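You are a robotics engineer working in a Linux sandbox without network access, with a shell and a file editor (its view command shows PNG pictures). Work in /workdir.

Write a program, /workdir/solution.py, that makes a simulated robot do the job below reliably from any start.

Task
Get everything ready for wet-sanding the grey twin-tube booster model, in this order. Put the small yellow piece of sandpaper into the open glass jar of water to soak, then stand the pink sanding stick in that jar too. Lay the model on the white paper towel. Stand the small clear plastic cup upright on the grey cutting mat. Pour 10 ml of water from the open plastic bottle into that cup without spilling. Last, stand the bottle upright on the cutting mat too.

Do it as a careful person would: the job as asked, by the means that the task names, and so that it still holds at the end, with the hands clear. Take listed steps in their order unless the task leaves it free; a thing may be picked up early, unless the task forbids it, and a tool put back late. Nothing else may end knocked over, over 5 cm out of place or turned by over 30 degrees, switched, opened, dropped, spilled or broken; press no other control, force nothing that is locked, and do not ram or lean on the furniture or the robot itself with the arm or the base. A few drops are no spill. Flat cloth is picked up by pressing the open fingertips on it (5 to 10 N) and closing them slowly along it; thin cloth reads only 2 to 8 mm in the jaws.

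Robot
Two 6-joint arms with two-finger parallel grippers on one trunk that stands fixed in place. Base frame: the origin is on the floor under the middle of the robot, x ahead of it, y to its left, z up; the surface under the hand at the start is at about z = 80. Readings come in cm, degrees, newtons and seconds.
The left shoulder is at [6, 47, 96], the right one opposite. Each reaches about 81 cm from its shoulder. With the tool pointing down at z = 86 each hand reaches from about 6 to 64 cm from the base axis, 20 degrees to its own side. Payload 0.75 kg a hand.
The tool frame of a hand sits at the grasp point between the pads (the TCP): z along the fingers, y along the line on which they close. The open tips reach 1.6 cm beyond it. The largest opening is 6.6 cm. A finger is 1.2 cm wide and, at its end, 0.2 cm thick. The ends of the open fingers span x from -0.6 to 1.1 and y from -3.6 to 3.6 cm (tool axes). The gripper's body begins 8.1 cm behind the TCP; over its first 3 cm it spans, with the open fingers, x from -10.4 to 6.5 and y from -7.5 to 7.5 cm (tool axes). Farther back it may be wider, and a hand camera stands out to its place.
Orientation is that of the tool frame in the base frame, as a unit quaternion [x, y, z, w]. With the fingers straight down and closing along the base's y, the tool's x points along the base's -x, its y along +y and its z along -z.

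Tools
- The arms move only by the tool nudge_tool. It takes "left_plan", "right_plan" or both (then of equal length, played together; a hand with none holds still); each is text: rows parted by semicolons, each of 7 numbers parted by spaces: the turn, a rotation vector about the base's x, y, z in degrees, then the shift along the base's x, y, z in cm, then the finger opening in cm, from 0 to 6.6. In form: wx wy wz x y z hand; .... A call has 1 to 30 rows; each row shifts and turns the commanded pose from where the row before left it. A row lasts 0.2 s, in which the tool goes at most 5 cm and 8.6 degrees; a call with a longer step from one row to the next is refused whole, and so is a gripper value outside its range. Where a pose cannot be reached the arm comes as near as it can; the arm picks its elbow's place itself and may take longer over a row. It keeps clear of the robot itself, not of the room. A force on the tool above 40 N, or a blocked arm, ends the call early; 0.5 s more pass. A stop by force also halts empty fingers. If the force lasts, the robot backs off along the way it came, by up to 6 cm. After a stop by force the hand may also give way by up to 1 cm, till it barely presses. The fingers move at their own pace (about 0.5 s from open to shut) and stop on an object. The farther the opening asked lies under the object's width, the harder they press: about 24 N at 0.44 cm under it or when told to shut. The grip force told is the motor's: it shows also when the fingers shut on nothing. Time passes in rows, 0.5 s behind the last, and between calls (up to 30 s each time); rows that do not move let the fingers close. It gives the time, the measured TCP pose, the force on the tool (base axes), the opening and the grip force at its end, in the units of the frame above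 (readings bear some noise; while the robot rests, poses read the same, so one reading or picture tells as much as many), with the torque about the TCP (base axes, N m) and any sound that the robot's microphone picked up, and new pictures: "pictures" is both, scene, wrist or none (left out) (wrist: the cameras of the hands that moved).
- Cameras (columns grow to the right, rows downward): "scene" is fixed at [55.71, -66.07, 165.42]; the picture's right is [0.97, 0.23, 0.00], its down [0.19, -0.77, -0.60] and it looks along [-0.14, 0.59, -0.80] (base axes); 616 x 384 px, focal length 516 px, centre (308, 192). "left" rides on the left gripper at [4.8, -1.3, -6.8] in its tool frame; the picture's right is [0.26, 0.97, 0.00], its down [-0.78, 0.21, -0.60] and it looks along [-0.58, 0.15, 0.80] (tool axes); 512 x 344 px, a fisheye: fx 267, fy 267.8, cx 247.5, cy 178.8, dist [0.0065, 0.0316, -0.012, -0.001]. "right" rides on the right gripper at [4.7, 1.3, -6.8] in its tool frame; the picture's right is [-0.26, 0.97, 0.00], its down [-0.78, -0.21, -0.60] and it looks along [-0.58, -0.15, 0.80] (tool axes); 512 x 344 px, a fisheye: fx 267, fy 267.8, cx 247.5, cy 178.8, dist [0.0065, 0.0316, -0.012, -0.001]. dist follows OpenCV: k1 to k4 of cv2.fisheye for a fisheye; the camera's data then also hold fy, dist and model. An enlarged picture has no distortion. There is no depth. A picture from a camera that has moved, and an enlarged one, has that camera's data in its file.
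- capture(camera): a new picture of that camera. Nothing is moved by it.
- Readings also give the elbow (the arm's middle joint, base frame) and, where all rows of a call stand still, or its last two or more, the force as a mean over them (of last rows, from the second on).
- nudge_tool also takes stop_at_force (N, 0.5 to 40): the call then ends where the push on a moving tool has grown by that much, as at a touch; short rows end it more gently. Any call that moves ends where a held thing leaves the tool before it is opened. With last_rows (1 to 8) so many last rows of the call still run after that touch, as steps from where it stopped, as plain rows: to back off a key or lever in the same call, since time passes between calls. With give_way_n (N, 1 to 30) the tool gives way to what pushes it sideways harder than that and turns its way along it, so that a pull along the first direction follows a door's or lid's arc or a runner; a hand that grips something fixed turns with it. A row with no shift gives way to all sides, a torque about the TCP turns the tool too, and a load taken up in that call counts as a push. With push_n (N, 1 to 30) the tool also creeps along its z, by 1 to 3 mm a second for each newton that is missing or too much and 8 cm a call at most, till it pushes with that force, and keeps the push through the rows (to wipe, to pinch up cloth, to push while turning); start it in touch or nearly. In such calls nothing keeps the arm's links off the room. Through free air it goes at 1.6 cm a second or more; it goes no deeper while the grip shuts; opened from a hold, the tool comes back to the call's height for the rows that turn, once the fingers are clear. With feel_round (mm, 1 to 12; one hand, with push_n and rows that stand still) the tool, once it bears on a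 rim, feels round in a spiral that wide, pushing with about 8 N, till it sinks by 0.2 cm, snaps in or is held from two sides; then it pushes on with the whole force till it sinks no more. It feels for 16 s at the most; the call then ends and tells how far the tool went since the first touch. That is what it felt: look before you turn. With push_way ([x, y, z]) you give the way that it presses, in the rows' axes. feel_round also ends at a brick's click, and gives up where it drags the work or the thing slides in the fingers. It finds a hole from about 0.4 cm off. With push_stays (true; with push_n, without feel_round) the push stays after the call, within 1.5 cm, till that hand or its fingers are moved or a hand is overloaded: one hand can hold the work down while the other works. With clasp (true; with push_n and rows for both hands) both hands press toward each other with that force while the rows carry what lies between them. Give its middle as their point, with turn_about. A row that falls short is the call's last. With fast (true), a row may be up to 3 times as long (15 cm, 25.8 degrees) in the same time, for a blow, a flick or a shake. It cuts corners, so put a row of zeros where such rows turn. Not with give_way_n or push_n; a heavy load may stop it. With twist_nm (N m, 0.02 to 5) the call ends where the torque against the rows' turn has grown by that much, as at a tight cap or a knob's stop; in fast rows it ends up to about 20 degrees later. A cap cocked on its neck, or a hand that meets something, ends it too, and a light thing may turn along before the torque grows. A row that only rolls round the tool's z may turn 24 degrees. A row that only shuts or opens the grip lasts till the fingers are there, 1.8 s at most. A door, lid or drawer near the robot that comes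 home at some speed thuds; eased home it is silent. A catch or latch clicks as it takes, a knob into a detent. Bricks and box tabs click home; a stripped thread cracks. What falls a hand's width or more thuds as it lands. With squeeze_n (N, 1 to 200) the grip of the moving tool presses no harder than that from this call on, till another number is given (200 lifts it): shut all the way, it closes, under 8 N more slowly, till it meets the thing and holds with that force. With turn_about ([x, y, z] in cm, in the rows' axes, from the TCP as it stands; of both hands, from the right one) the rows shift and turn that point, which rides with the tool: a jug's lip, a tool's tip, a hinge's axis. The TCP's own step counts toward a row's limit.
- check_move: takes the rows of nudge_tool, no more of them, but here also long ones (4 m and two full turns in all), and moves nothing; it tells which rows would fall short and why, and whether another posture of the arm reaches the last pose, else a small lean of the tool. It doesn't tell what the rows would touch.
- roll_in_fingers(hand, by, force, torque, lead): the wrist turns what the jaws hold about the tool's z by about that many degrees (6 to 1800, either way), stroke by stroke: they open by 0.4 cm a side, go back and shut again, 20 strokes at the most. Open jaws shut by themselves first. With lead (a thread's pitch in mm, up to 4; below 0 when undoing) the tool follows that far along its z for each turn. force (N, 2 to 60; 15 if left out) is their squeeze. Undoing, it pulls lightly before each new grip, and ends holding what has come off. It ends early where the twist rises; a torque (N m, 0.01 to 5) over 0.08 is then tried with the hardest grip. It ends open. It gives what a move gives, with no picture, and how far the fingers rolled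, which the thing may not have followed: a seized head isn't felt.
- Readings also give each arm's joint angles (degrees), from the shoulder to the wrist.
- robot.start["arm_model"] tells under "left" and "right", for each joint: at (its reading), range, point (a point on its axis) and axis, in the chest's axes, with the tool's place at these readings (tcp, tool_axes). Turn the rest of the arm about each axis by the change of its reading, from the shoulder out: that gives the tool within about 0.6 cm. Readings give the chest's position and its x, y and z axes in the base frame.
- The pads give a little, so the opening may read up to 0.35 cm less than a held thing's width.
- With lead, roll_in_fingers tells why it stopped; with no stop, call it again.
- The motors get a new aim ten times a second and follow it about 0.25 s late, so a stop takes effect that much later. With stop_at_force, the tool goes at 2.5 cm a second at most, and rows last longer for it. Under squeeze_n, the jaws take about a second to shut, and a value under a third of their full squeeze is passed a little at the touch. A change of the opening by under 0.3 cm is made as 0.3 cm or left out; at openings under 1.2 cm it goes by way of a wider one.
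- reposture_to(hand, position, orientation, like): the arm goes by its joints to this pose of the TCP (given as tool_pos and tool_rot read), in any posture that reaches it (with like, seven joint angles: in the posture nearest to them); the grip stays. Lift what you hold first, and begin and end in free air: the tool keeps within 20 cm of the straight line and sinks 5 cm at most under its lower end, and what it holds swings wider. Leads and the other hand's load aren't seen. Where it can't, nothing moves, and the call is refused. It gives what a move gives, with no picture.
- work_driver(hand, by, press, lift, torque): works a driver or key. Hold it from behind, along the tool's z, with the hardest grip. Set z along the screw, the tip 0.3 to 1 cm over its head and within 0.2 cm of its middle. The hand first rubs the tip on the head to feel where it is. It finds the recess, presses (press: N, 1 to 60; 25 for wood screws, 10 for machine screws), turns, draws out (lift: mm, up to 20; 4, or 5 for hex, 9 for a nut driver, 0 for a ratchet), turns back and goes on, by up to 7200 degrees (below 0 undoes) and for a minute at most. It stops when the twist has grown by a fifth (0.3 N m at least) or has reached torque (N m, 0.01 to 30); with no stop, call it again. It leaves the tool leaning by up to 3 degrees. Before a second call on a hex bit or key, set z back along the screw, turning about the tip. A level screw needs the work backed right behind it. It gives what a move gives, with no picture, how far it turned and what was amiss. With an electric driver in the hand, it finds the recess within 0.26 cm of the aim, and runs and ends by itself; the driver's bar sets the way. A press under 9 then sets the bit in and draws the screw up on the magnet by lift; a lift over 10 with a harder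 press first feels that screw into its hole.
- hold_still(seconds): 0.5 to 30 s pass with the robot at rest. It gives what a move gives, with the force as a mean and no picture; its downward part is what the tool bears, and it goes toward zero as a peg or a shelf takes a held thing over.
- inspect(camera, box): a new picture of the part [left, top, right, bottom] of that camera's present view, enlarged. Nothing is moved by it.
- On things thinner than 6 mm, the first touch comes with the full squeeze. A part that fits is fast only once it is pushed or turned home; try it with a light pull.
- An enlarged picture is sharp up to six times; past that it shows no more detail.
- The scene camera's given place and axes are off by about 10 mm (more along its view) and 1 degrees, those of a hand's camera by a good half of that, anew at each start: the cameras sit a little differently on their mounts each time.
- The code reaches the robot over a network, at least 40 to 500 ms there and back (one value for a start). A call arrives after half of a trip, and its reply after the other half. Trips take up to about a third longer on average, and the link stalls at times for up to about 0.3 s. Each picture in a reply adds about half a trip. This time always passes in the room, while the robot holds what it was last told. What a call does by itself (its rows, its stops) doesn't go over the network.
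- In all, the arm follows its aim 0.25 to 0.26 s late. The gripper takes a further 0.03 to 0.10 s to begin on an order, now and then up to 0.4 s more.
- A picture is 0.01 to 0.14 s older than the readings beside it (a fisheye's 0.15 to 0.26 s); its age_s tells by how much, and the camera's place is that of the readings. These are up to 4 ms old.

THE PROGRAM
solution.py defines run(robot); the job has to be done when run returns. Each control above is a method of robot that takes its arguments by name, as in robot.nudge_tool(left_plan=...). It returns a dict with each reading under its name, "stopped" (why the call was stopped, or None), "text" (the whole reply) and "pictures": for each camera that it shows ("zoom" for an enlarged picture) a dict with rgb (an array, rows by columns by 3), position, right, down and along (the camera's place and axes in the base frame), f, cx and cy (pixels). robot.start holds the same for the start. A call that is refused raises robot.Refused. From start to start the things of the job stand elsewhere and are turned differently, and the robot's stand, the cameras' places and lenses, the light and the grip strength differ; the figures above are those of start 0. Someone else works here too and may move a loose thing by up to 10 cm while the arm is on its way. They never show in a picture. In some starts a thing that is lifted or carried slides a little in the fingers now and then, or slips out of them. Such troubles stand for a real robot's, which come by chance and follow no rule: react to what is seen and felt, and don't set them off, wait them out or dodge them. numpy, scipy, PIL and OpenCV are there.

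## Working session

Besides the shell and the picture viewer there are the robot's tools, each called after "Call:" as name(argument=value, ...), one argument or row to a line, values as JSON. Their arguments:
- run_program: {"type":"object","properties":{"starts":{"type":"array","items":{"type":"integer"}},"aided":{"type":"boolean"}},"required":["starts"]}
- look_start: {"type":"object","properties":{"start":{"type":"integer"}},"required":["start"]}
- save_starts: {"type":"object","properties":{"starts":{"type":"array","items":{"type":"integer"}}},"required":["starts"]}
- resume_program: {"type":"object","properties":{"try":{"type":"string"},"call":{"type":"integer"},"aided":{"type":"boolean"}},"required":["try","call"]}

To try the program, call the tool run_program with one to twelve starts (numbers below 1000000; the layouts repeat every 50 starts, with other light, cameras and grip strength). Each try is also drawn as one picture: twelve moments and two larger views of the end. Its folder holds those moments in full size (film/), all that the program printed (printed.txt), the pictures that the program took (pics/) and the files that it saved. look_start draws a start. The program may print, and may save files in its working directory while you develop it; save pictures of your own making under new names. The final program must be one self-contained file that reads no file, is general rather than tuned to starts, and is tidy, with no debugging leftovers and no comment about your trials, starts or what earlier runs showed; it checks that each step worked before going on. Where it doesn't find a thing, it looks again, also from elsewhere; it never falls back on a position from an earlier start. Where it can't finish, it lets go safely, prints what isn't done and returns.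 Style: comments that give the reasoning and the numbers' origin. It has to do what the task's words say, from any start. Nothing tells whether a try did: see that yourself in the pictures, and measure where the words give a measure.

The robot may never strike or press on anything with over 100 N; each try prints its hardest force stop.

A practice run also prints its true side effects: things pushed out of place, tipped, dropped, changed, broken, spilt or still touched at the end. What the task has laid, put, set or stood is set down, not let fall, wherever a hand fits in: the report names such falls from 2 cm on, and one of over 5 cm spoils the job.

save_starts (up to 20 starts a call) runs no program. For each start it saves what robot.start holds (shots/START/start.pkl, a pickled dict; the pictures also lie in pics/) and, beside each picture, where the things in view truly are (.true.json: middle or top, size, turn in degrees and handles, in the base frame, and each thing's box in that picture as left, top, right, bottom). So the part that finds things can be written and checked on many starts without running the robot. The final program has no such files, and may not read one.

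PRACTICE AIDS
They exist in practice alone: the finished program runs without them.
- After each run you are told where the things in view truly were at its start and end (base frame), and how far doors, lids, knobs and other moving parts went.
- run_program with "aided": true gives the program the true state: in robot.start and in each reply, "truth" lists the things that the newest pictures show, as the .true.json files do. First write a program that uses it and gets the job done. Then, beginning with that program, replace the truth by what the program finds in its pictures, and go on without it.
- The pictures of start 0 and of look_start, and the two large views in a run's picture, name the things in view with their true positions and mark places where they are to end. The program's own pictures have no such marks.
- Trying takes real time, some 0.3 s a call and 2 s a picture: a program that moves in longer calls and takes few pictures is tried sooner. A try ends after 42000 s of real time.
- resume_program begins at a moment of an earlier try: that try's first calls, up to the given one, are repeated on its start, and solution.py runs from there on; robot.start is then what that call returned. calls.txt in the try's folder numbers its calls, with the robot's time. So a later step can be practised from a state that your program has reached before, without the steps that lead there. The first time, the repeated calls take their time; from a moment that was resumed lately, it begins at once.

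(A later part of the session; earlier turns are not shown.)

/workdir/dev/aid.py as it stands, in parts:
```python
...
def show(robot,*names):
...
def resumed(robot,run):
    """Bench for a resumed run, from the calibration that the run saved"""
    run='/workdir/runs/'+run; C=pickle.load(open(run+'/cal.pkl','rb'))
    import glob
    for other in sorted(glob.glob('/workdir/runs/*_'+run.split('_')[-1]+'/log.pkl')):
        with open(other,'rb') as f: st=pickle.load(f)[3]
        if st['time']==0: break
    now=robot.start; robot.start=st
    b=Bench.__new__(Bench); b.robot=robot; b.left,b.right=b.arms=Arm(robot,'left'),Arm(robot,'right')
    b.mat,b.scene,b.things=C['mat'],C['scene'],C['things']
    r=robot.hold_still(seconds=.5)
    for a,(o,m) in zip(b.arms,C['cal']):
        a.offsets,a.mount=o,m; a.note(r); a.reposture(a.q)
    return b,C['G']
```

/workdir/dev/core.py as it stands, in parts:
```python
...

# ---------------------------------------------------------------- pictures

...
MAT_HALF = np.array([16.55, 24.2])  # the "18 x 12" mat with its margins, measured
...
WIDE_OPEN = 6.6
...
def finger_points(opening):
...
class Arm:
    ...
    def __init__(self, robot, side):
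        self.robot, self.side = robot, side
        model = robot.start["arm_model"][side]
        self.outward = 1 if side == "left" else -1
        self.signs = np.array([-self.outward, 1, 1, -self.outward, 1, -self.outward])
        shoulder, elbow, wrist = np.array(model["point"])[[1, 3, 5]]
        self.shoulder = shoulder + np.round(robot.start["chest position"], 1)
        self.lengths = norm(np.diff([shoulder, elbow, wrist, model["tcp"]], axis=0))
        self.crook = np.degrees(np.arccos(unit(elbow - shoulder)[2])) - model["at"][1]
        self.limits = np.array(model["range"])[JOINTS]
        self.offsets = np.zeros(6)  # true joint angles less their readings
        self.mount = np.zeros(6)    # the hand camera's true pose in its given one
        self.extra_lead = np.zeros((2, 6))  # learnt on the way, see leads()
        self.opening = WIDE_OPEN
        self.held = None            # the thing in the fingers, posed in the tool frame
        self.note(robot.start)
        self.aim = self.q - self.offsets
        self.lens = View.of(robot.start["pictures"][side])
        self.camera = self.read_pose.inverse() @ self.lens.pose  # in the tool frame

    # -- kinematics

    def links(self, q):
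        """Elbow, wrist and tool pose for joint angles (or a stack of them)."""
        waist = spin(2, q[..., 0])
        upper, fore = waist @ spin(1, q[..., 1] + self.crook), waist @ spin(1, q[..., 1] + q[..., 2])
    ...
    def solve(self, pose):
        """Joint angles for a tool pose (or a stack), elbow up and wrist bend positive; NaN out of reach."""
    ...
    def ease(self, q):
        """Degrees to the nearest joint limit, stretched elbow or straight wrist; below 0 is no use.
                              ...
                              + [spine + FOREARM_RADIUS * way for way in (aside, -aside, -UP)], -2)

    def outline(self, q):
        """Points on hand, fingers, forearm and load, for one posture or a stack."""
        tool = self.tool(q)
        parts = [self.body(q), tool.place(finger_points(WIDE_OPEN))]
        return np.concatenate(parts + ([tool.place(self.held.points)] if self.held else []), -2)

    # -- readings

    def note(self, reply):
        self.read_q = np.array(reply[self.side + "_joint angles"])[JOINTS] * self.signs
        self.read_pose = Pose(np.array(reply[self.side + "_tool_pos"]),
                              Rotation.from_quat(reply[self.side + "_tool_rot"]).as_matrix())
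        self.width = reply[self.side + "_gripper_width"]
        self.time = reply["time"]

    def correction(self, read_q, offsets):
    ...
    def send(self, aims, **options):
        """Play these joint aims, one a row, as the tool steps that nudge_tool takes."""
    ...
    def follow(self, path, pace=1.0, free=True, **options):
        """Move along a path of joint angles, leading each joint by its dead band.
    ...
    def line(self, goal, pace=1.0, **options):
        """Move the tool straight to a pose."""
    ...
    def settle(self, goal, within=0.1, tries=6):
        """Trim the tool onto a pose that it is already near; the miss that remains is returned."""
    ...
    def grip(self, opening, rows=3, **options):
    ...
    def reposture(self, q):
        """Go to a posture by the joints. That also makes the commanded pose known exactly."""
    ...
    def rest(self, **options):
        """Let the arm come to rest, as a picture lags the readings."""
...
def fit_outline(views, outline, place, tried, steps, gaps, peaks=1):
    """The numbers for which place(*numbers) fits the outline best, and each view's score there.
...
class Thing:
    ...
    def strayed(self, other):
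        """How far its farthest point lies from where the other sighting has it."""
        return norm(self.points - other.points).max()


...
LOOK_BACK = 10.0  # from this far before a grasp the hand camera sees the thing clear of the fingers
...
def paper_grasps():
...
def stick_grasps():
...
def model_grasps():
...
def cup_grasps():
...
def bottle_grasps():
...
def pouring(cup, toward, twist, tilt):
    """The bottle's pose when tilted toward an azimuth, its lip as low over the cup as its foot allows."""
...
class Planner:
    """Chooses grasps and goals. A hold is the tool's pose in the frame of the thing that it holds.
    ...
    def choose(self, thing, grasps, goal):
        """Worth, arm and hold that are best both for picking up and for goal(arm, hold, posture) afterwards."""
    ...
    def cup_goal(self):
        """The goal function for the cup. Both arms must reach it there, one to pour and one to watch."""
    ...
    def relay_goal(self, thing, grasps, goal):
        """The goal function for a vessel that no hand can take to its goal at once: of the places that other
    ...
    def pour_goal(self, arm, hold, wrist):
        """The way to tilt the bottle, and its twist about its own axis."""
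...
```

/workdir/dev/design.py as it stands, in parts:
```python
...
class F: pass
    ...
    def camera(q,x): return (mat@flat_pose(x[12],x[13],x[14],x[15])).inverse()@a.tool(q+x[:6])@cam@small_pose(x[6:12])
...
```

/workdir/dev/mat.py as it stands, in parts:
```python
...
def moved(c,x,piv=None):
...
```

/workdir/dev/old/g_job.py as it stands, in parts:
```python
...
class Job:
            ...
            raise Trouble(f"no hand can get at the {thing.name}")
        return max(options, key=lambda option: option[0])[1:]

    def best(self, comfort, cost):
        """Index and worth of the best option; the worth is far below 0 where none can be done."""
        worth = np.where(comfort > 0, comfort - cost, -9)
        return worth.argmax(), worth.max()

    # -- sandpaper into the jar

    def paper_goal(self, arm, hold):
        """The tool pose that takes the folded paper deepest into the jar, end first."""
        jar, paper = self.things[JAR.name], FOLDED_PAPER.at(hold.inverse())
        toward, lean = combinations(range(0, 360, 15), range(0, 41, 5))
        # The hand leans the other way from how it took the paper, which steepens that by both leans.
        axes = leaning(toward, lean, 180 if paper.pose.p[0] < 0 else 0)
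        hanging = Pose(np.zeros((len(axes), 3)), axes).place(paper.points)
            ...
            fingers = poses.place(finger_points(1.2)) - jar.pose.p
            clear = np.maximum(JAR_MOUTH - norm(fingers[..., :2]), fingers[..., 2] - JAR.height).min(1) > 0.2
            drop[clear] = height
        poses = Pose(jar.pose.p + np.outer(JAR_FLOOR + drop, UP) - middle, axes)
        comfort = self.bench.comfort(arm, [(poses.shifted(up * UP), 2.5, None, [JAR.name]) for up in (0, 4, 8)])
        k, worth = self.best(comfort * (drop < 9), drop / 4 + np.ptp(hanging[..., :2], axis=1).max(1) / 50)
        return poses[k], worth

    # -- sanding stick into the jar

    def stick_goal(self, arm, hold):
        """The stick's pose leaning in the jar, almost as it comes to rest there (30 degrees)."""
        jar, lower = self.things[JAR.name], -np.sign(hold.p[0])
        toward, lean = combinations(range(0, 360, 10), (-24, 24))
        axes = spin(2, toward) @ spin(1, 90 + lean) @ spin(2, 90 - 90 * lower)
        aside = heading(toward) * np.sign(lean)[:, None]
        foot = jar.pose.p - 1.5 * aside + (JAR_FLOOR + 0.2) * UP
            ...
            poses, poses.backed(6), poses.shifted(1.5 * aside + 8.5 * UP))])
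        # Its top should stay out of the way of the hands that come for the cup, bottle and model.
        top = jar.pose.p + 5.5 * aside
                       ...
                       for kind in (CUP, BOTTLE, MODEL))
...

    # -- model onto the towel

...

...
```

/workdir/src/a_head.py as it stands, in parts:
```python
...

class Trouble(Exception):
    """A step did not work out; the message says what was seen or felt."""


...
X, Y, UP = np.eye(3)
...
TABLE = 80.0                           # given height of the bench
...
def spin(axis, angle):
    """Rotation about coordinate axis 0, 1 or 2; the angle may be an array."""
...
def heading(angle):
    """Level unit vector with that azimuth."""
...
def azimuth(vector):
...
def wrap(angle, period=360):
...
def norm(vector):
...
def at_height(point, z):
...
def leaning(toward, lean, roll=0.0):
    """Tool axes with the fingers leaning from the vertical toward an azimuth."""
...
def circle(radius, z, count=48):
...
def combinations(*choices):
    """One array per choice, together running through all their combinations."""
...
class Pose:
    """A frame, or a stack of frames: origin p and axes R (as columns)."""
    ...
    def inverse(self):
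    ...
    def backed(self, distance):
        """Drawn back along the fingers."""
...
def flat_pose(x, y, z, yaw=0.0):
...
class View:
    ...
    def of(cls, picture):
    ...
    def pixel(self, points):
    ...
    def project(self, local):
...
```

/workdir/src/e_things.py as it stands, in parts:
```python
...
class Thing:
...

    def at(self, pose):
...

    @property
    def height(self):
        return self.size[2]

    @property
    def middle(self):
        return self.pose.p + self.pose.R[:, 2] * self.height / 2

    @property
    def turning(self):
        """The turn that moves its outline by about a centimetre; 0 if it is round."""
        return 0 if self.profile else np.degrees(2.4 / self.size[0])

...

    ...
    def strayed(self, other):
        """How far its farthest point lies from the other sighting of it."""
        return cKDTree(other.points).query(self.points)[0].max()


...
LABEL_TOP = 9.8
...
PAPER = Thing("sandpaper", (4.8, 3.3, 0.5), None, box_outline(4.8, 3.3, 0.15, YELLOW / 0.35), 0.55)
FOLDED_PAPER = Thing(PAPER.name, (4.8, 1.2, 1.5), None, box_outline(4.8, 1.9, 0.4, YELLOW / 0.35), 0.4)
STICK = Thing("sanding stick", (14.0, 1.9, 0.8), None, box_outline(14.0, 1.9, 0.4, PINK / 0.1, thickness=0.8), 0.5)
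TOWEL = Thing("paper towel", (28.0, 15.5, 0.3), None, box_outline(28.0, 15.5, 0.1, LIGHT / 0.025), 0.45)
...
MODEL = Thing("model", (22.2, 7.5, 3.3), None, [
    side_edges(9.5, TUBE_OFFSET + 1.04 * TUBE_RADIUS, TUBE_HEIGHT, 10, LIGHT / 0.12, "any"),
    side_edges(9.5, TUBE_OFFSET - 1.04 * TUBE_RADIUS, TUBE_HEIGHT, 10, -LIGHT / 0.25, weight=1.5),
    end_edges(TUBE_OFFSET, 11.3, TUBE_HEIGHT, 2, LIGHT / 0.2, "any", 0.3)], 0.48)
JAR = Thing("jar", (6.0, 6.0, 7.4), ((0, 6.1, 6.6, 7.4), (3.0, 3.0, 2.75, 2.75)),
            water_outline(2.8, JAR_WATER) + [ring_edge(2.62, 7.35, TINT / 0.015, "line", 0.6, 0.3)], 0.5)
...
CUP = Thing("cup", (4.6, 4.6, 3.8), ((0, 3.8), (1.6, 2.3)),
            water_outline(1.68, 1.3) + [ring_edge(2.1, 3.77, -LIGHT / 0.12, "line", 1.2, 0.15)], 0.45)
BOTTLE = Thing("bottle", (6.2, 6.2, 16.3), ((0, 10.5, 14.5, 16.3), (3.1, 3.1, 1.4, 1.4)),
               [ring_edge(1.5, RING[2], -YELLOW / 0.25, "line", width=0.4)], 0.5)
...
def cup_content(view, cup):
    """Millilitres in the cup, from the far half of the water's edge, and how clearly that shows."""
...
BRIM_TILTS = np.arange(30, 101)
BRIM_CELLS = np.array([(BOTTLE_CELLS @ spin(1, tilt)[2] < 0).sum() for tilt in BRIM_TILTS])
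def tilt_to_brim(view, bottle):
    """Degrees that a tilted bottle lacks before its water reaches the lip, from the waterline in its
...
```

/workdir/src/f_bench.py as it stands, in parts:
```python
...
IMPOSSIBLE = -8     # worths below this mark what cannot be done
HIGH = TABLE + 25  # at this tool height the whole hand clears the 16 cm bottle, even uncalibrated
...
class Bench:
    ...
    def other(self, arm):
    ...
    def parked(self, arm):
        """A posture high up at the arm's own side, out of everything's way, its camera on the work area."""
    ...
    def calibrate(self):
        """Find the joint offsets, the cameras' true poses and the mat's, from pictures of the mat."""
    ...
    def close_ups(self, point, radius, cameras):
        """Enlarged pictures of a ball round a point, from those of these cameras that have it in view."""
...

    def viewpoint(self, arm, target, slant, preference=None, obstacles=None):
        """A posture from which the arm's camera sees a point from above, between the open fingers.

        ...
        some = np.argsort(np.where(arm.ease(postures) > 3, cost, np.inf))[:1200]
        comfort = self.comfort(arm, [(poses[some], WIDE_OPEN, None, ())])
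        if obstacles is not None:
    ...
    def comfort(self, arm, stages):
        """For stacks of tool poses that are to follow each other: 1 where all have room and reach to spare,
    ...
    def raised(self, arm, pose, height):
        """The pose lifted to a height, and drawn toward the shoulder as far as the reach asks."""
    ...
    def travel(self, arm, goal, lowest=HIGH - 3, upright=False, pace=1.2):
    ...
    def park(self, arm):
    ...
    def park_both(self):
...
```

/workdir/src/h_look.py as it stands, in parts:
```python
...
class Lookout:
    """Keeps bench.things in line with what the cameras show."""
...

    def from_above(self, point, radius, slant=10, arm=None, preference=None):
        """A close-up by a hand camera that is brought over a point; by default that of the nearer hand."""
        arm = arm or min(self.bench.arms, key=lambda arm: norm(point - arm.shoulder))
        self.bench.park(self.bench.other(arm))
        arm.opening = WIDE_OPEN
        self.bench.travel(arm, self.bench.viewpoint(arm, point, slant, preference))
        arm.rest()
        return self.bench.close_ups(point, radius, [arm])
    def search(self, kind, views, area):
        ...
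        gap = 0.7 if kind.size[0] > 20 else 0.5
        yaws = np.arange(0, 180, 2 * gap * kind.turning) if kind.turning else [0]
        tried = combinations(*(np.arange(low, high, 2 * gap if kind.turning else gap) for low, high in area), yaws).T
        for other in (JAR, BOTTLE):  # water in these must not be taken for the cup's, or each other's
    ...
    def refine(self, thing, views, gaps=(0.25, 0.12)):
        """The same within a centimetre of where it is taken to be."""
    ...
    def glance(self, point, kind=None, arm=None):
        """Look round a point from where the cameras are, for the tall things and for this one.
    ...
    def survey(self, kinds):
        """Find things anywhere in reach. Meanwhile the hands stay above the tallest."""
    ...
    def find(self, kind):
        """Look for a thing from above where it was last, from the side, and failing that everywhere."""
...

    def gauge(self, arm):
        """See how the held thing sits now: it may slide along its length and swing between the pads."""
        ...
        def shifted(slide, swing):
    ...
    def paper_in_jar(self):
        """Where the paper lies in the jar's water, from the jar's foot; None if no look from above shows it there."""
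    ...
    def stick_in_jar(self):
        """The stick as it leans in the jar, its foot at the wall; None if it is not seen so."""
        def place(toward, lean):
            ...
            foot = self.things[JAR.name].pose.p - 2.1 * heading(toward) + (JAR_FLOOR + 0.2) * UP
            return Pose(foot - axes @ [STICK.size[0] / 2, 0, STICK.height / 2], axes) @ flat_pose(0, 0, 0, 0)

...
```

```bash
cd /workdir && python3 - <<'EOF'
def sub(p,a,b,n=1):
    s=open(p).read(); assert a in s,(p,a); open(p,'w').write(s.replace(a,b) if n==0 else s.replace(a,b,n))
sub('src/e_things.py','''        """How far its farthest point lies from the other sighting of it."""
        return cKDTree(other.points).query(self.points)[0].max()
''','''        """How far its farthest point lies from where the other sighting has it."""
        return norm(self.points - other.points).max()
''')
sub('src/h_look.py','''        yaws = np.arange(0, 180, 2 * gap * kind.turning) if kind.turning else [0]
''','''        yaws = np.arange(-90, 90, 2 * gap * kind.turning) if kind.turning else np.zeros(1)
        yaws += azimuth(kind.pose.R[:, 0]) if kind.pose else 0  # its two ends look alike, so keep them as they were
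''')
sub('src/h_look.py',"axes) @ flat_pose(0, 0, 0, 0)","axes)")
sub('src/h_look.py','''slant=10, arm=None, preference=None):
        """A close-up by a hand camera that is brought over a point; by default that of the nearer hand."""
        arm = arm or min(self.bench.arms, key=lambda arm: norm(point - arm.shoulder))
        self.bench.park(self.bench.other(arm))
        arm.opening = WIDE_OPEN
        self.bench.travel(arm, self.bench.viewpoint(arm, point, slant, preference))
''','''slant=10):
        """A close-up by the nearer hand's camera, which is brought over a point for it."""
        arm = min(self.bench.arms, key=lambda arm: norm(point - arm.shoulder))
        self.bench.park(self.bench.other(arm))
        arm.opening = WIDE_OPEN
        wanted = point + np.vstack([circle(share * radius, 0, 8) for share in (0, 0.35, 0.7)])
        self.bench.travel(arm, self.bench.viewpoint(arm, wanted, slant))
''')
sub('src/c_arm.py','''        self.camera = self.read_pose.inverse() @ self.lens.pose  # in the tool frame
''','''        self.camera = self.read_pose.inverse() @ self.lens.pose  # in the tool frame
        self.unhidden = np.ones(self.lens.rgb.shape[:2], np.uint8)  # the pixels that open fingers leave free
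        fingers = finger_points(WIDE_OPEN)
        for finger in (fingers[fingers[:, 1] < 0], fingers[fingers[:, 1] > 0]):
            pixels = self.lens.pixel(self.read_pose.place(finger)).round().astype(np.int32)
            cv2.fillConvexPoly(self.unhidden, cv2.convexHull(pixels), 0)
''')
sub('src/c_arm.py','''    # -- readings
''','''    def sees(self, poses, points):
        """For each tool pose, the share of the points that its camera would show."""
        pixels = self.lens.project((poses @ self.camera).inverse().place(points))
        return cv2.remap(self.unhidden, pixels.astype(np.float32), None, cv2.INTER_NEAREST).mean(1)

    # -- readings
''')
sub('src/c_arm.py','''    @property
    def q(self):''','''    @property
    def hold(self):
        """The tool's pose in the frame of the thing that it holds."""
        return self.held.pose.inverse()

    @property
    def load(self):
        """The held thing, posed in the base frame."""
        return self.held.at(self.pose @ self.held.pose)

    @property
    def q(self):''')
sub('src/c_arm.py',"def note(self, reply)","def read(self, reply)"); sub('src/c_arm.py',"self.note(","self.read(",0)
sub('dev/aid.py',"a.note(r)","a.read(r)")
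s=open('src/f_bench.py').read()
a=s.index('    def viewpoint('); b=s.index('        comfort = self.comfort(arm, [(poses[some], WIDE_OPEN')
s=s[:a]+'''    def viewpoint(self, arm, points, slant, preference=None, obstacles=None):
        """A posture from which the arm's camera sees these points from above, aimed at the first.

        The line of sight is to lie about that far from the vertical. preference(bearing) gives the cost of each
        azimuth of the camera from there; obstacles are further points to keep clear of.
        """
        way, lean, roll, ahead, distance = combinations(range(0, 360, 15), range(0, 61, 10), range(0, 360, 20),
                                                        (18, 32, 46), (22, 27, 33))
        axes = leaning(way, lean, roll)
        sight = (axes @ spin(1, -ahead))[..., 2]  # the camera looks toward the tool's -x
        poses = Pose(points[0] - distance[:, None] * sight - axes @ arm.camera.p, axes)
        postures = arm.solve(poses)
        cost = (np.abs(np.degrees(np.arccos(-sight[:, 2])) - slant) / 25 + (distance - 22) / 40
                + 3 * (1 - arm.sees(poses, points)) + np.abs(postures - arm.q).max(1) / 400
                + (preference(azimuth(-sight)) if preference else 0))
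        some = np.argsort(np.where(arm.ease(postures) > 3, cost, np.inf))[:1500]
'''+s[b:]
open('src/f_bench.py','w').write(s)
EOF
cat > src/i_pour.py <<'EOF'
# ---------------------------------------------------------------- pouring

DOSE = 10.0       # ml
REST_BELOW = 3.5  # between dips the bottle rests this many degrees short of pouring


class Pour:
    """Doses water from the held bottle in short dips, while the other hand's camera reads the level in the cup.

    A reading comes over a second late, which at 2 to 3 ml a second is too late to stop a running stream by.
    """

    def __init__(self, lookout, planner, arm):
        self.lookout, self.bench, self.things = lookout, lookout.bench, lookout.things
        self.arm, self.watcher = arm, self.bench.other(arm)
        (self.toward, self.twist), worth = planner.pour_goal(arm, arm.hold, arm.q)
        if worth < IMPOSSIBLE:
            raise Trouble("there is no way to tilt the bottle over the cup")
        self.tilt, self.before, self.poured = 0.0, None, 0.0

    @property
    def cup(self):
        return self.things[CUP.name]

    def postures(self, tilts):
        return self.arm.solve(pouring(self.cup, self.toward, self.twist, tilts) @ self.arm.hold)

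    def tilt_to(self, tilt, pace):
        path = self.postures(np.linspace(self.tilt, tilt, int(abs(tilt - self.tilt) / 2) + 2))
        if np.isnan(path).any():
            raise Trouble("the bottle cannot be tilted as planned")
        self.tilt = tilt
        self.arm.follow(path, pace)

    def take_places(self):
        """The camera goes where it sees into the cup past the bottle's neck, and the bottle beside the cup."""
        shoulder = pouring(self.cup, self.toward, self.twist, np.array([70, 85])).place(circle(2.2, 12, 6))
        wanted = np.vstack([self.cup.pose.place(np.vstack([circle(0, 2, 6), circle(2.6, 3.8, 12)])), *shoulder])
        swept = np.vstack([*self.arm.outline(self.postures(np.arange(0, 97, 12))), self.arm.outline(self.arm.q)])
        self.watcher.opening = WIDE_OPEN
        self.bench.travel(self.watcher, self.bench.viewpoint(
            self.watcher, wanted, 25, lambda bearing: np.maximum(np.abs(wrap(bearing - self.toward)) - 95, 0) / 20, swept))
        self.bench.travel(self.arm, self.postures(0.0), lowest=0, upright=True, pace=0.7)

    def cup_view(self):
        """A close-up of the cup, which must not have been moved."""
        views = self.bench.close_ups(self.cup.middle, 4.5, [self.watcher])
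        seen, sure = self.lookout.refine(self.cup.at(self.cup.pose), views, (0.25, 0.12, 0.07, 0.04))
        note("cup", views=views, thing=self.cup, stayed=(seen, sure), tilt=self.tilt, time=self.arm.time)
        return views[0], seen, sure

    def measure(self):
        view, seen, sure = self.cup_view()
        content, clear = cup_content(view, self.cup)
        gain, self.poured = content - self.before - self.poured, content - self.before
        note("level", content=content, clear=clear, poured=self.poured)
        return gain

    def look_at_neck(self):
        """Learn from the blue ring where the neck truly is; the tilt at which water will come is returned, or None."""
        bottle = self.arm.load
        views = self.bench.close_ups(bottle.pose.p + 13 * bottle.pose.R[:, 2], 7, [self.watcher])
        if not views:
            return None

        def place(x, y):
            return Pose(bottle.pose.p + np.stack([x, y, 0 * x], -1), np.broadcast_to(bottle.pose.R, x.shape + (3, 3)))

        best, scores = fit_outline(views, BOTTLE.outline, place, combinations(*[np.arange(-3, 3.1, 0.4)] * 2).T,
                                   (1, 1), (0.3, 0.15))
        if scores[0] > 0.4:
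            self.arm.held = bottle.at(self.arm.pose.inverse() @ bottle.pose.shifted([*best, 0]))
        lack, clear = tilt_to_brim(views[0], self.arm.load.pose)
        note("neck", views=views, thing=bottle, moved=(self.arm.load, scores[0]), best=best, lack=lack, clear=clear,
             tilt=self.true_tilt())
        return self.true_tilt() + lack if clear > 0.35 and scores[0] > 0.4 else None

    def true_tilt(self):
        return np.degrees(np.arccos(self.arm.load.pose.R[2, 2]))

    def dip(self, tilt, seconds):
        """Dip the bottle to a tilt and back by the hand's roll alone, which has the least friction of all joints."""
        axis = np.cross(UP, heading(self.toward))
        roll = np.eye(6)[5] * (tilt - self.true_tilt()) / (self.arm.pose.R[:, 2] @ axis)
        self.arm.send(self.arm.aim + np.outer([0.5] + [1] * round(seconds / 0.2) + [0.5, 0, 0], roll))

    def find_onset(self):
        """Tilt the bottle till it is about to pour. Returns the tilt to try first and the step to go on by."""
        tilt = 40
        while True:
            self.tilt_to(tilt, 0.6)
            onset = self.look_at_neck()
            if onset is None and tilt < 70:
                tilt += 8
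            elif onset is None:
                return tilt + REST_BELOW, 2.0
            elif onset - tilt > 7:
                tilt += min(0.75 * (onset - tilt), onset - tilt - 4.5)
            else:
                return onset, 0.7

    def run(self, amount):
        held = self.arm.held
        try:
            view, seen, sure = self.cup_view()
            self.things[CUP.name] = seen
            self.before = cup_content(view, seen)[0]
            peak, stride = self.find_onset()
            self.tilt_to(peak - REST_BELOW, 0.4)
            seconds = 1.0
            while amount - self.poured > 0.6:
                if peak > 100:
                    raise Trouble("no more water comes from the bottle")
                if peak - self.tilt > REST_BELOW + 2.5:
                    self.tilt_to(peak - REST_BELOW, 0.4)
                self.dip(peak, seconds)
                gain = self.measure()
                note("dip", peak=peak, seconds=seconds, gain=gain, poured=self.poured)
                missing, rate = amount - self.poured, max(gain / seconds, 0.01)
                if self.poured < 0.5:
                    peak += stride
                    continue
                # Each millilitre that has left raises the onset. Half a degree more adds about 1.2 ml a second.
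                faster = np.clip((min(missing, 2) - rate) / 2.4, 0, 0.5)
                peak += gain / millilitres_per_degree(peak) + faster
                seconds = np.clip((0.7 if missing > 3 else 0.9) * missing / (rate + 2.4 * faster), 0.2, 2.4)
                seconds = round(seconds / 0.2) * 0.2
        finally:
            self.tilt_to(0, 0.8)
            self.arm.held = held


EOF
cat >> src/e_things.py <<'EOF'
def millilitres_per_degree(tilt):
    """How much more leaves a brimming bottle for each further degree."""
    return np.interp(tilt, BRIM_TILTS, -np.convolve(np.gradient(BRIM_CELLS), np.ones(5) / 5, "same")) * 0.2 ** 3


EOF
cat > src/j_job.py <<'EOF'
# ---------------------------------------------------------------- the job

NEAR = 5.5  # from this far before a grasp the fingertips are still clear of even the bottle
LIFT = 4.0  # things are carried low, in case they slip
TRIES = 4


class Job:
    def __init__(self, robot):
        self.bench = Bench(robot)
        self.things = self.bench.things
        self.lookout, self.planner = Lookout(self.bench), Planner(self.bench)
        self.grasps = self.origin = None  # of the thing that was last picked up
        self.poured = 0.0

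    def changed(self, planned):
        """Whether anything has turned out to be elsewhere than a plan took it to be."""
        return any(self.things[name].strayed(thing) > 1.5 for name, thing in planned.items())

    # -- picking up

    def approach(self, arm, kind, hold, trusting):
        """Bring the hand near its grasp in stages, looking again at each. False if a new plan is needed."""
        planned = dict(self.things)
        for back, height in ((LOOK_BACK, HIGH - 3), (LOOK_BACK, 0), (NEAR, 0)):
            pose = self.bench.raised(arm, (self.things[kind.name].pose @ hold).backed(back), height)
            if back == NEAR:
                arm.line(pose, 0.6)
            else:
                self.bench.travel(arm, pose, height)
            arm.rest()
            seen = self.lookout.glance(self.things[kind.name].middle, kind, arm)
            lost = not (seen or trusting or height)
            if lost or self.changed(planned):
                arm.line(arm.pose.backed(LOOK_BACK - back), 0.6)
                if lost:
                    self.lookout.find(kind)
                return False
        return True

    def close_on(self, arm, thing, hold):
        pose = thing.pose @ hold
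        arm.line(pose.backed(2.5), 0.4)
        arm.settle(pose.backed(2.5))
        arm.line(pose, 0.3, free=False)
        note("at", name=thing.name, miss=arm.pose.p - pose.p, thing=thing)
        if thing.name != PAPER.name:
            arm.grip(0, 6, squeeze_n=self.grasps.squeeze)
            return
        # Flat stuff comes up if the fingertips press on it while they close slowly.
        for opening in (2.6, 2.3, 2.0, 1.6, 1.2, 0):
            try:
                arm.grip(opening, 2, push_n=5, push_way=[0, 0, -1])
            except Trouble:
                pass  # as the paper folds the grip slackens, which the robot takes for a loss; the width will tell

    def holds(self, arm):
        return self.grasps.width[0] < arm.width < self.grasps.width[1]

    def take(self, kind, grasps, goal, relay=True):
        """Pick a thing up so that it can be brought to goal(arm, hold, posture); the arm is returned."""
        trusting = False
        for _ in range(2 * TRIES):
            thing = self.things[kind.name]
            _, arm, hold = self.planner.choose(thing, grasps, goal)
            if arm is None and relay and kind.profile:
                aside, relay = self.planner.relay_goal(thing, grasps, goal), False
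                self.set_down(self.take(kind, grasps, aside, False), aside)
                continue
            if arm is None:
                raise Trouble(f"no hand can get at the {kind.name}")
            self.bench.park(self.bench.other(arm))
            arm.opening = grasps.opening
            if self.approach(arm, kind, hold, trusting):
                break
            trusting = self.things[kind.name].strayed(thing) < 1.5
        else:
            raise Trouble(f"the {kind.name} does not stay where it is seen")
        self.grasps, self.origin = grasps, self.things[kind.name]
        self.close_on(arm, self.origin, hold)
        arm.held = (FOLDED_PAPER if kind is PAPER else kind).at(arm.pose.inverse() @ self.origin.pose)
        del self.things[kind.name]
        note("width", name=kind.name, width=arm.width, side=arm.side)
        if self.holds(arm):
            arm.line((self.origin.pose @ hold).shifted(LIFT * UP), 0.4, free=kind is not PAPER)
            if kind is PAPER:
                arm.reposture(arm.q)  # the pressing has shifted the commanded pose by an unknown amount
        self.check_hold(arm)
        return arm

    def check_hold(self, arm):
        arm.rest()
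        note("width", name=arm.held.name, width=arm.width, side=arm.side)
        if not self.holds(arm):
            raise Trouble(f"the {arm.held.name} is not in the fingers, which read {arm.width:.2f} cm")
        if arm.held.name in (STICK.name, MODEL.name, BOTTLE.name):
            self.lookout.gauge(arm)

    # -- putting down

    def carry(self, arm, goal, before, target=None):
        """Bring the held thing to before(its pose at the goal), till a look there changes nothing.

        Its pose at the goal is returned. That goes with the target, if there is one.
        """
        for _ in range(TRIES):
            planned, held = dict(self.things), arm.held
            pose, worth = goal(arm, arm.hold, arm.q)
            if worth < IMPOSSIBLE:
                raise Trouble(f"the {held.name} cannot be brought to its place as it is held")
            self.bench.travel(arm, before(pose) @ arm.hold, lowest=0, upright=target is not JAR, pace=0.7)
            self.check_hold(arm)
            seen = self.lookout.glance(self.things[target.name].middle if target else pose.p, target, arm)
            if target and not seen:
                raise Trouble(f"the {target.name} is not to be seen where it was")
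            if not self.changed(planned) and arm.held.strayed(held) < 1.5:
                return self.things[target.name].pose @ planned[target.name].pose.inverse() @ pose if target else pose
        raise Trouble(f"the place for the {arm.held.name} keeps changing")

    def let_go(self, arm, opening):
        thing, arm.held = arm.load, None
        arm.grip(opening, 4)
        self.things[thing.name] = thing
        arm.line(arm.pose.backed(7), 0.5, free=False)

    def set_down(self, arm, goal, target=None):
        pose = self.carry(arm, goal, lambda pose: pose.shifted(LIFT * UP), target)
        arm.line(pose.shifted(UP) @ arm.hold, 0.4)
        arm.settle(pose.shifted(UP) @ arm.hold)
        arm.line(pose.shifted(-0.1 * UP) @ arm.hold, 0.2, free=False)
        name = arm.held.name
        note("down", name=name, miss=arm.load.pose.p - pose.p)
        self.let_go(arm, self.grasps.opening)
        self.things[name] = self.things[name].at(pose)

    def put_in_jar(self, arm, goal, opening):
        def over_mouth(pose):
            points = arm.held.at(pose).points
            lowest = points[points[:, 2] < points[:, 2].min() + 0.6].mean(0)
            return pose.shifted(self.things[JAR.name].pose.p + (JAR.height + 1.8) * UP - lowest)

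        pose = self.carry(arm, goal, over_mouth, JAR)
        arm.settle(over_mouth(pose) @ arm.hold)
        arm.line(pose @ arm.hold, 0.3, free=False)
        self.let_go(arm, opening)

    def recover(self):
        """Leave both hands empty and parked. What one still holds goes back to where it was taken from."""
        for arm in sorted(self.bench.arms, key=lambda arm: arm.held is not None):
            if arm.held:
                arm.rest()
                if self.holds(arm):
                    self.set_down(arm, lambda *_: (self.origin.pose, 1))
                else:
                    below = arm.load.pose.p
                    self.let_go(arm, self.grasps.opening)
                    self.things[self.origin.name] = self.origin.at(Pose(at_height(below, TABLE), self.origin.pose.R))
            self.bench.park(arm)

    # -- the steps, each followed by its check

    def soak_paper(self):
        arm = self.take(PAPER, paper_grasps(), self.planner.paper_goal)
        self.planner.vacant.append(self.origin.pose.p)
        self.put_in_jar(arm, self.planner.paper_goal, 1.2)

    def paper_soaks(self):
        spots = self.lookout.paper_in_jar()
        if spots is not None:
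            self.planner.paper_spots = spots
            del self.things[PAPER.name]
        return spots is not None

    def stand_stick(self):
        arm = self.take(STICK, stick_grasps(), self.planner.stick_goal)
        self.planner.vacant.append(self.origin.pose.p)
        self.put_in_jar(arm, self.planner.stick_goal, self.grasps.opening)

    def stick_stands(self):
        stick = self.lookout.stick_in_jar()
        if stick:
            self.things[STICK.name] = stick
        return stick is not None

    def lay_model(self):
        self.set_down(self.take(MODEL, model_grasps(), self.planner.model_goal), self.planner.model_goal, TOWEL)

    def model_lies(self):
        self.lookout.confirm(MODEL)
        on_towel = self.things[TOWEL.name].pose.inverse().place(self.things[MODEL.name].points)
        return (np.abs(on_towel[:, :2]) < np.array(TOWEL.size[:2]) / 2 + 0.5).all()

    def stand_cup(self):
        goal = self.planner.cup_goal()
        arm = self.take(CUP, cup_grasps(), goal)
        self.planner.vacant.append(self.origin.pose.p)
        self.set_down(arm, goal)

    def on_mat(self, kind):
        self.lookout.confirm(kind)
        on_mat = self.bench.mat.inverse().place(self.things[kind.name].points)
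        return (np.abs(on_mat[:, :2]) < MAT_HALF + 0.3).all()

    def pour_and_stand_bottle(self):
        pours = DOSE - self.poured > 1
        arm = self.take(BOTTLE, bottle_grasps(), self.planner.pour_and_stand if pours else self.planner.bottle_goal)
        if pours:
            self.pour(arm)
        self.set_down(arm, self.planner.bottle_goal)

    def pour(self, arm):
        for _ in range(TRIES):
            if arm.hold.p[2] > LABEL_TOP:
                raise Trouble("the bottle has slid too far down in the fingers")
            planned, held = dict(self.things), arm.held
            pour = Pour(self.lookout, self.planner, arm)
            pour.take_places()
            self.check_hold(arm)
            if not self.lookout.glance(self.things[CUP.name].middle, CUP, pour.watcher):
                raise Trouble("the cup is not to be seen where it was")
            if not self.changed(planned) and arm.held.strayed(held) < 1.5:
                break
        else:
            raise Trouble("the place for pouring keeps changing")
        try:
            pour.run(DOSE - self.poured)
        finally:
            self.poured += pour.poured
        print(f"poured {self.poured:.1f} ml")
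        self.bench.park(pour.watcher)

    def attempt(self, kind, step, done):
        """Do a step till its check holds, tidying up and looking for the thing anew after each mishap."""
        for _ in range(TRIES):
            try:
                step()
            except Trouble as trouble:
                print(f"trying again, as {trouble}")
                self.recover()
            if done():
                return
            self.lookout.find(kind)
        raise Trouble(f"{TRIES} tries with the {kind.name} failed")


def run(robot):
    left = ["sandpaper into the jar", "sanding stick into the jar", "model onto the towel", "cup onto the mat",
            "10 ml into the cup, bottle onto the mat"]
    job = None
    try:
        job = Job(robot)
        job.bench.calibrate()
        job.lookout.survey([BOTTLE, JAR, CUP, MODEL, STICK, PAPER, TOWEL])
        for step in ((PAPER, job.soak_paper, job.paper_soaks), (STICK, job.stand_stick, job.stick_stands),
                     (MODEL, job.lay_model, job.model_lies), (CUP, job.stand_cup, lambda: job.on_mat(CUP)),
                     (BOTTLE, job.pour_and_stand_bottle, lambda: job.on_mat(BOTTLE) and DOSE - job.poured < 1)):
            job.attempt(*step)
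            print("done:", left.pop(0))
        job.bench.park_both()
    except (Trouble, robot.Refused) as trouble:
        print(f"giving up, as {trouble}\nnot done: " + "; ".join(left))
        if job:
            job.recover()
EOF
python3 - <<'EOF'
def sub(p,a,b,n=1):
    s=open(p).read(); assert a in s,(p,a); open(p,'w').write(s.replace(a,b,n))
sub('/workdir/src/h_look.py','''    def gauge(self, arm):''','''    def confirm(self, kind):
        if not self.glance(self.things[kind.name].middle, kind):
            self.find(kind)

    def gauge(self, arm):''')
sub('/workdir/src/a_head.py','class Trouble(','''def note(tag, **data):
    pass


class Trouble(''')
EOF
python3 dev/build.py && python3 -c "
import sys; sys.path.insert(0,'dev')
from core import *
print([(t,round(float(millilitres_per_degree(t)),1),round(BRIM_CELLS[t-30]*.008)) for t in range(40,100,5)])"
```

```text
[(40, 0.2, 359), (45, 0.3, 358), (50, 0.6, 355), (55, 1.4, 350), (60, 2.2, 341), (65, 3.6, 327), (70, 5.8, 305), (75, 10.1, 267), (80, 12.9, 206), (85, 13.0, 141), (90, 11.5, 86), (95, 7.9, 28)]
```

```bash
cd /workdir && sed -i 's/        tilt = 40$/        tilt = 45  # even a bottle that is full to its neck holds its water up to here/' src/i_pour.py && df -h . | tail -1; du -sh runs; ls runs/008_start10 runs/008_start10/pics | head -40; head -20 runs/008_start10/calls.txt | cut -c1-150; ls -la --time-style=full-iso runs/008_start*/printed.txt | cut -c30-
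```

```text
/dev/vda        252G  3.0G   79G   4% /
1.4G	runs
runs/008_start10:
calls.txt
film
film.png
log.pkl
pics
printed.txt
solution.py

runs/008_start10/pics:
000_left.json
000_left.png
000_right.json
000_right.png
000_scene.json
000_scene.png
008_left.json
008_left.png
010_left.json
010_left.png
013_left.json
013_left.png
016_left.json
016_left.png
018_left.json
018_left.png
021_left.json
021_left.png
026_right.json
026_right.png
028_right.json
028_right.png
031_right.json
031_right.png
034_right.json
034_right.png
036_right.json
036_right.png
039_right.json
039_right.png
1 1.8 s reposture_to
2 4.7 s nudge_tool
3 5.8 s reposture_to
4 8.4 s nudge_tool
5 10.9 s nudge_tool
6 11.9 s nudge_tool
7 14.5 s nudge_tool
8 15.4 s nudge_tool
9 17.8 s nudge_tool
10 18.7 s nudge_tool
11 24.3 s nudge_tool
12 25.2 s nudge_tool
13 28.4 s nudge_tool
14 29.4 s nudge_tool
15 33.5 s nudge_tool
16 34.5 s nudge_tool
17 38.0 s nudge_tool
18 40.7 s nudge_tool
19 41.7 s nudge_tool
20 44.2 s nudge_tool
 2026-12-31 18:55:41.573852986 +0000 runs/008_start10/printed.txt
 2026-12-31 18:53:55.329848505 +0000 runs/008_start11/printed.txt
 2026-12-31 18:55:47.821853250 +0000 runs/008_start15/printed.txt
 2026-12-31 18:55:23.113852208 +0000 runs/008_start17/printed.txt
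 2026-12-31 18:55:52.237853436 +0000 runs/008_start2/printed.txt
 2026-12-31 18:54:25.313849770 +0000 runs/008_start22/printed.txt
 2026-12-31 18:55:28.277852425 +0000 runs/008_start25/printed.txt
 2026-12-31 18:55:40.353852935 +0000 runs/008_start34/printed.txt
 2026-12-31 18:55:45.841853166 +0000 runs/008_start4/printed.txt
 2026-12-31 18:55:28.861852450 +0000 runs/008_start7/printed.txt
```

```bash
cd /workdir && cat > dev/wrap.py <<'EOF'
"""dev only: runs core.run with notes, truth logging and saved states"""
import core, pickle, time, glob, os, traceback, numpy as np, cv2
from core import *
np.set_printoptions(precision=2,suppress=True,linewidth=200)
class Spy:
    def __init__(s,robot,n=0):
        s._r=robot; s.start=robot.start; s.Refused=robot.Refused; s.n=n; s.T={}; s.pics={}; s.f=open('notes.pkl','wb'); s.t=0; s.log=open('log.txt','w'); s.seen(robot.start); s.t0=time.time()
    def seen(s,r):
        for t in (r.get('truth') or []):
            if 'centre' in t: s.T[t['name']]=t
        s.t=r.get('time',s.t)
        for k,p in (r.get('pictures') or {}).items(): s.pics[key(p['rgb'])]='%03d_%s'%(s.n,k)
    def __getattr__(s,name):
        fn=getattr(s._r,name)
        def call(**kw):
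            s.n+=1; t=time.time(); r=fn(**kw); s.seen(r)
            side=[k[:-5] for k in kw if k.endswith('_plan')]; x=''
            if side: k=side[0]; x='%s rows %d pos %s F %s w %.2f'%(k,kw[k+'_plan'].count(';')+1,r[k+'_tool_pos'],r[k+'_force'],r[k+'_gripper_width'])
            extra=[l for l in r.get('text','').split('\n') if 'sound' in l or 'heard' in l]
            print(s.n,'%.1f real %.0f +%.1f'%(s.t,time.time()-s.t0,time.time()-t),name,kw.get('camera',''),x,r.get('stopped') or '',extra or '',file=s.log,flush=True)
            return r
        return call
    def note(s,tag,**kw):
        if 'views' in kw: kw['views']=[replace(v,rgb=s.pics.get(key(v.rgb),v.rgb)) for v in kw['views']]
        pickle.dump(dict(kw,tag=tag,call=s.n,t=s.t,truth=dict(s.T)),s.f); s.f.flush()
        print('    #',tag,' '.join(f'{k}={short(v)}' for k,v in kw.items() if k not in('views','spots')),file=s.log,flush=True)
def key(rgb): return np.asarray(rgb[::37,::41]).astype(np.uint8).tobytes()
def short(v):
    if isinstance(v,Thing): return str(v.pose.p)+('%.0f'%azimuth(v.pose.R[:,0]) if v.turning else '')
    if isinstance(v,tuple): return '/'.join(short(x) for x in v)
    if isinstance(v,(float,np.floating)): return '%.2f'%v
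    return str(v)
def owners(job): return [job.bench,*job.bench.arms]
def save(job,robot):
    for o in owners(job): o.robot=None
    pickle.dump(job,open('state_%03d.pkl'%robot.n,'wb'))
    for o in owners(job): o.robot=robot
def restore(path,robot):
    job=pickle.load(open(path,'rb'))
    for o in owners(job): o.robot=robot
    for n,t in job.things.items():
        for k in KINDS:
            if k.name==n and k.size==t.size: job.things[n]=k.at(t.pose)
    return job
KINDS=(PAPER,FOLDED_PAPER,STICK,TOWEL,MODEL,JAR,CUP,BOTTLE)
def spy(robot,n=0):
    robot=Spy(robot,n); core.note=robot.note
    def p(*a): print(*a); print('  >>',*a,file=robot.log,flush=True)
    core.print=p
    if not hasattr(Job,'_attempt'): Job._attempt=Job.attempt
    def attempt(job,kind,*a):
        save(job,robot); robot.note('step',name=kind.name,mat=job.bench.mat.p); Job._attempt(job,kind,*a)
    Job.attempt=attempt
    return robot
def dry():
    """everything but the water: tilts only to 45 degrees"""
    def run(self,amount):
        held=self.arm.held
        view,seen,sure=self.cup_view(); self.things[CUP.name]=seen; c=cup_content(view,seen); core.note('level',content=c[0],clear=c[1])
        self.tilt_to(45,.6); self.look_at_neck(); self.tilt_to(0,.8); self.arm.held=held; self.poured=amount
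    Pour.run=run
EOF
cat > solution.py <<'EOF'
import sys; sys.path.insert(0,'/workdir/dev')
import core, wrap
def run(robot):
    wrap.dry(); core.run(wrap.spy(robot))
EOF
mv dev/wrap.py dev/harness.py; sed -i 's/import core, wrap/import core, harness/; s/wrap\./harness./g' solution.py; cat solution.py
```

```text
import sys; sys.path.insert(0,'/workdir/dev')
import core, harness
def run(robot):
    harness.dry(); core.run(harness.spy(robot))
```

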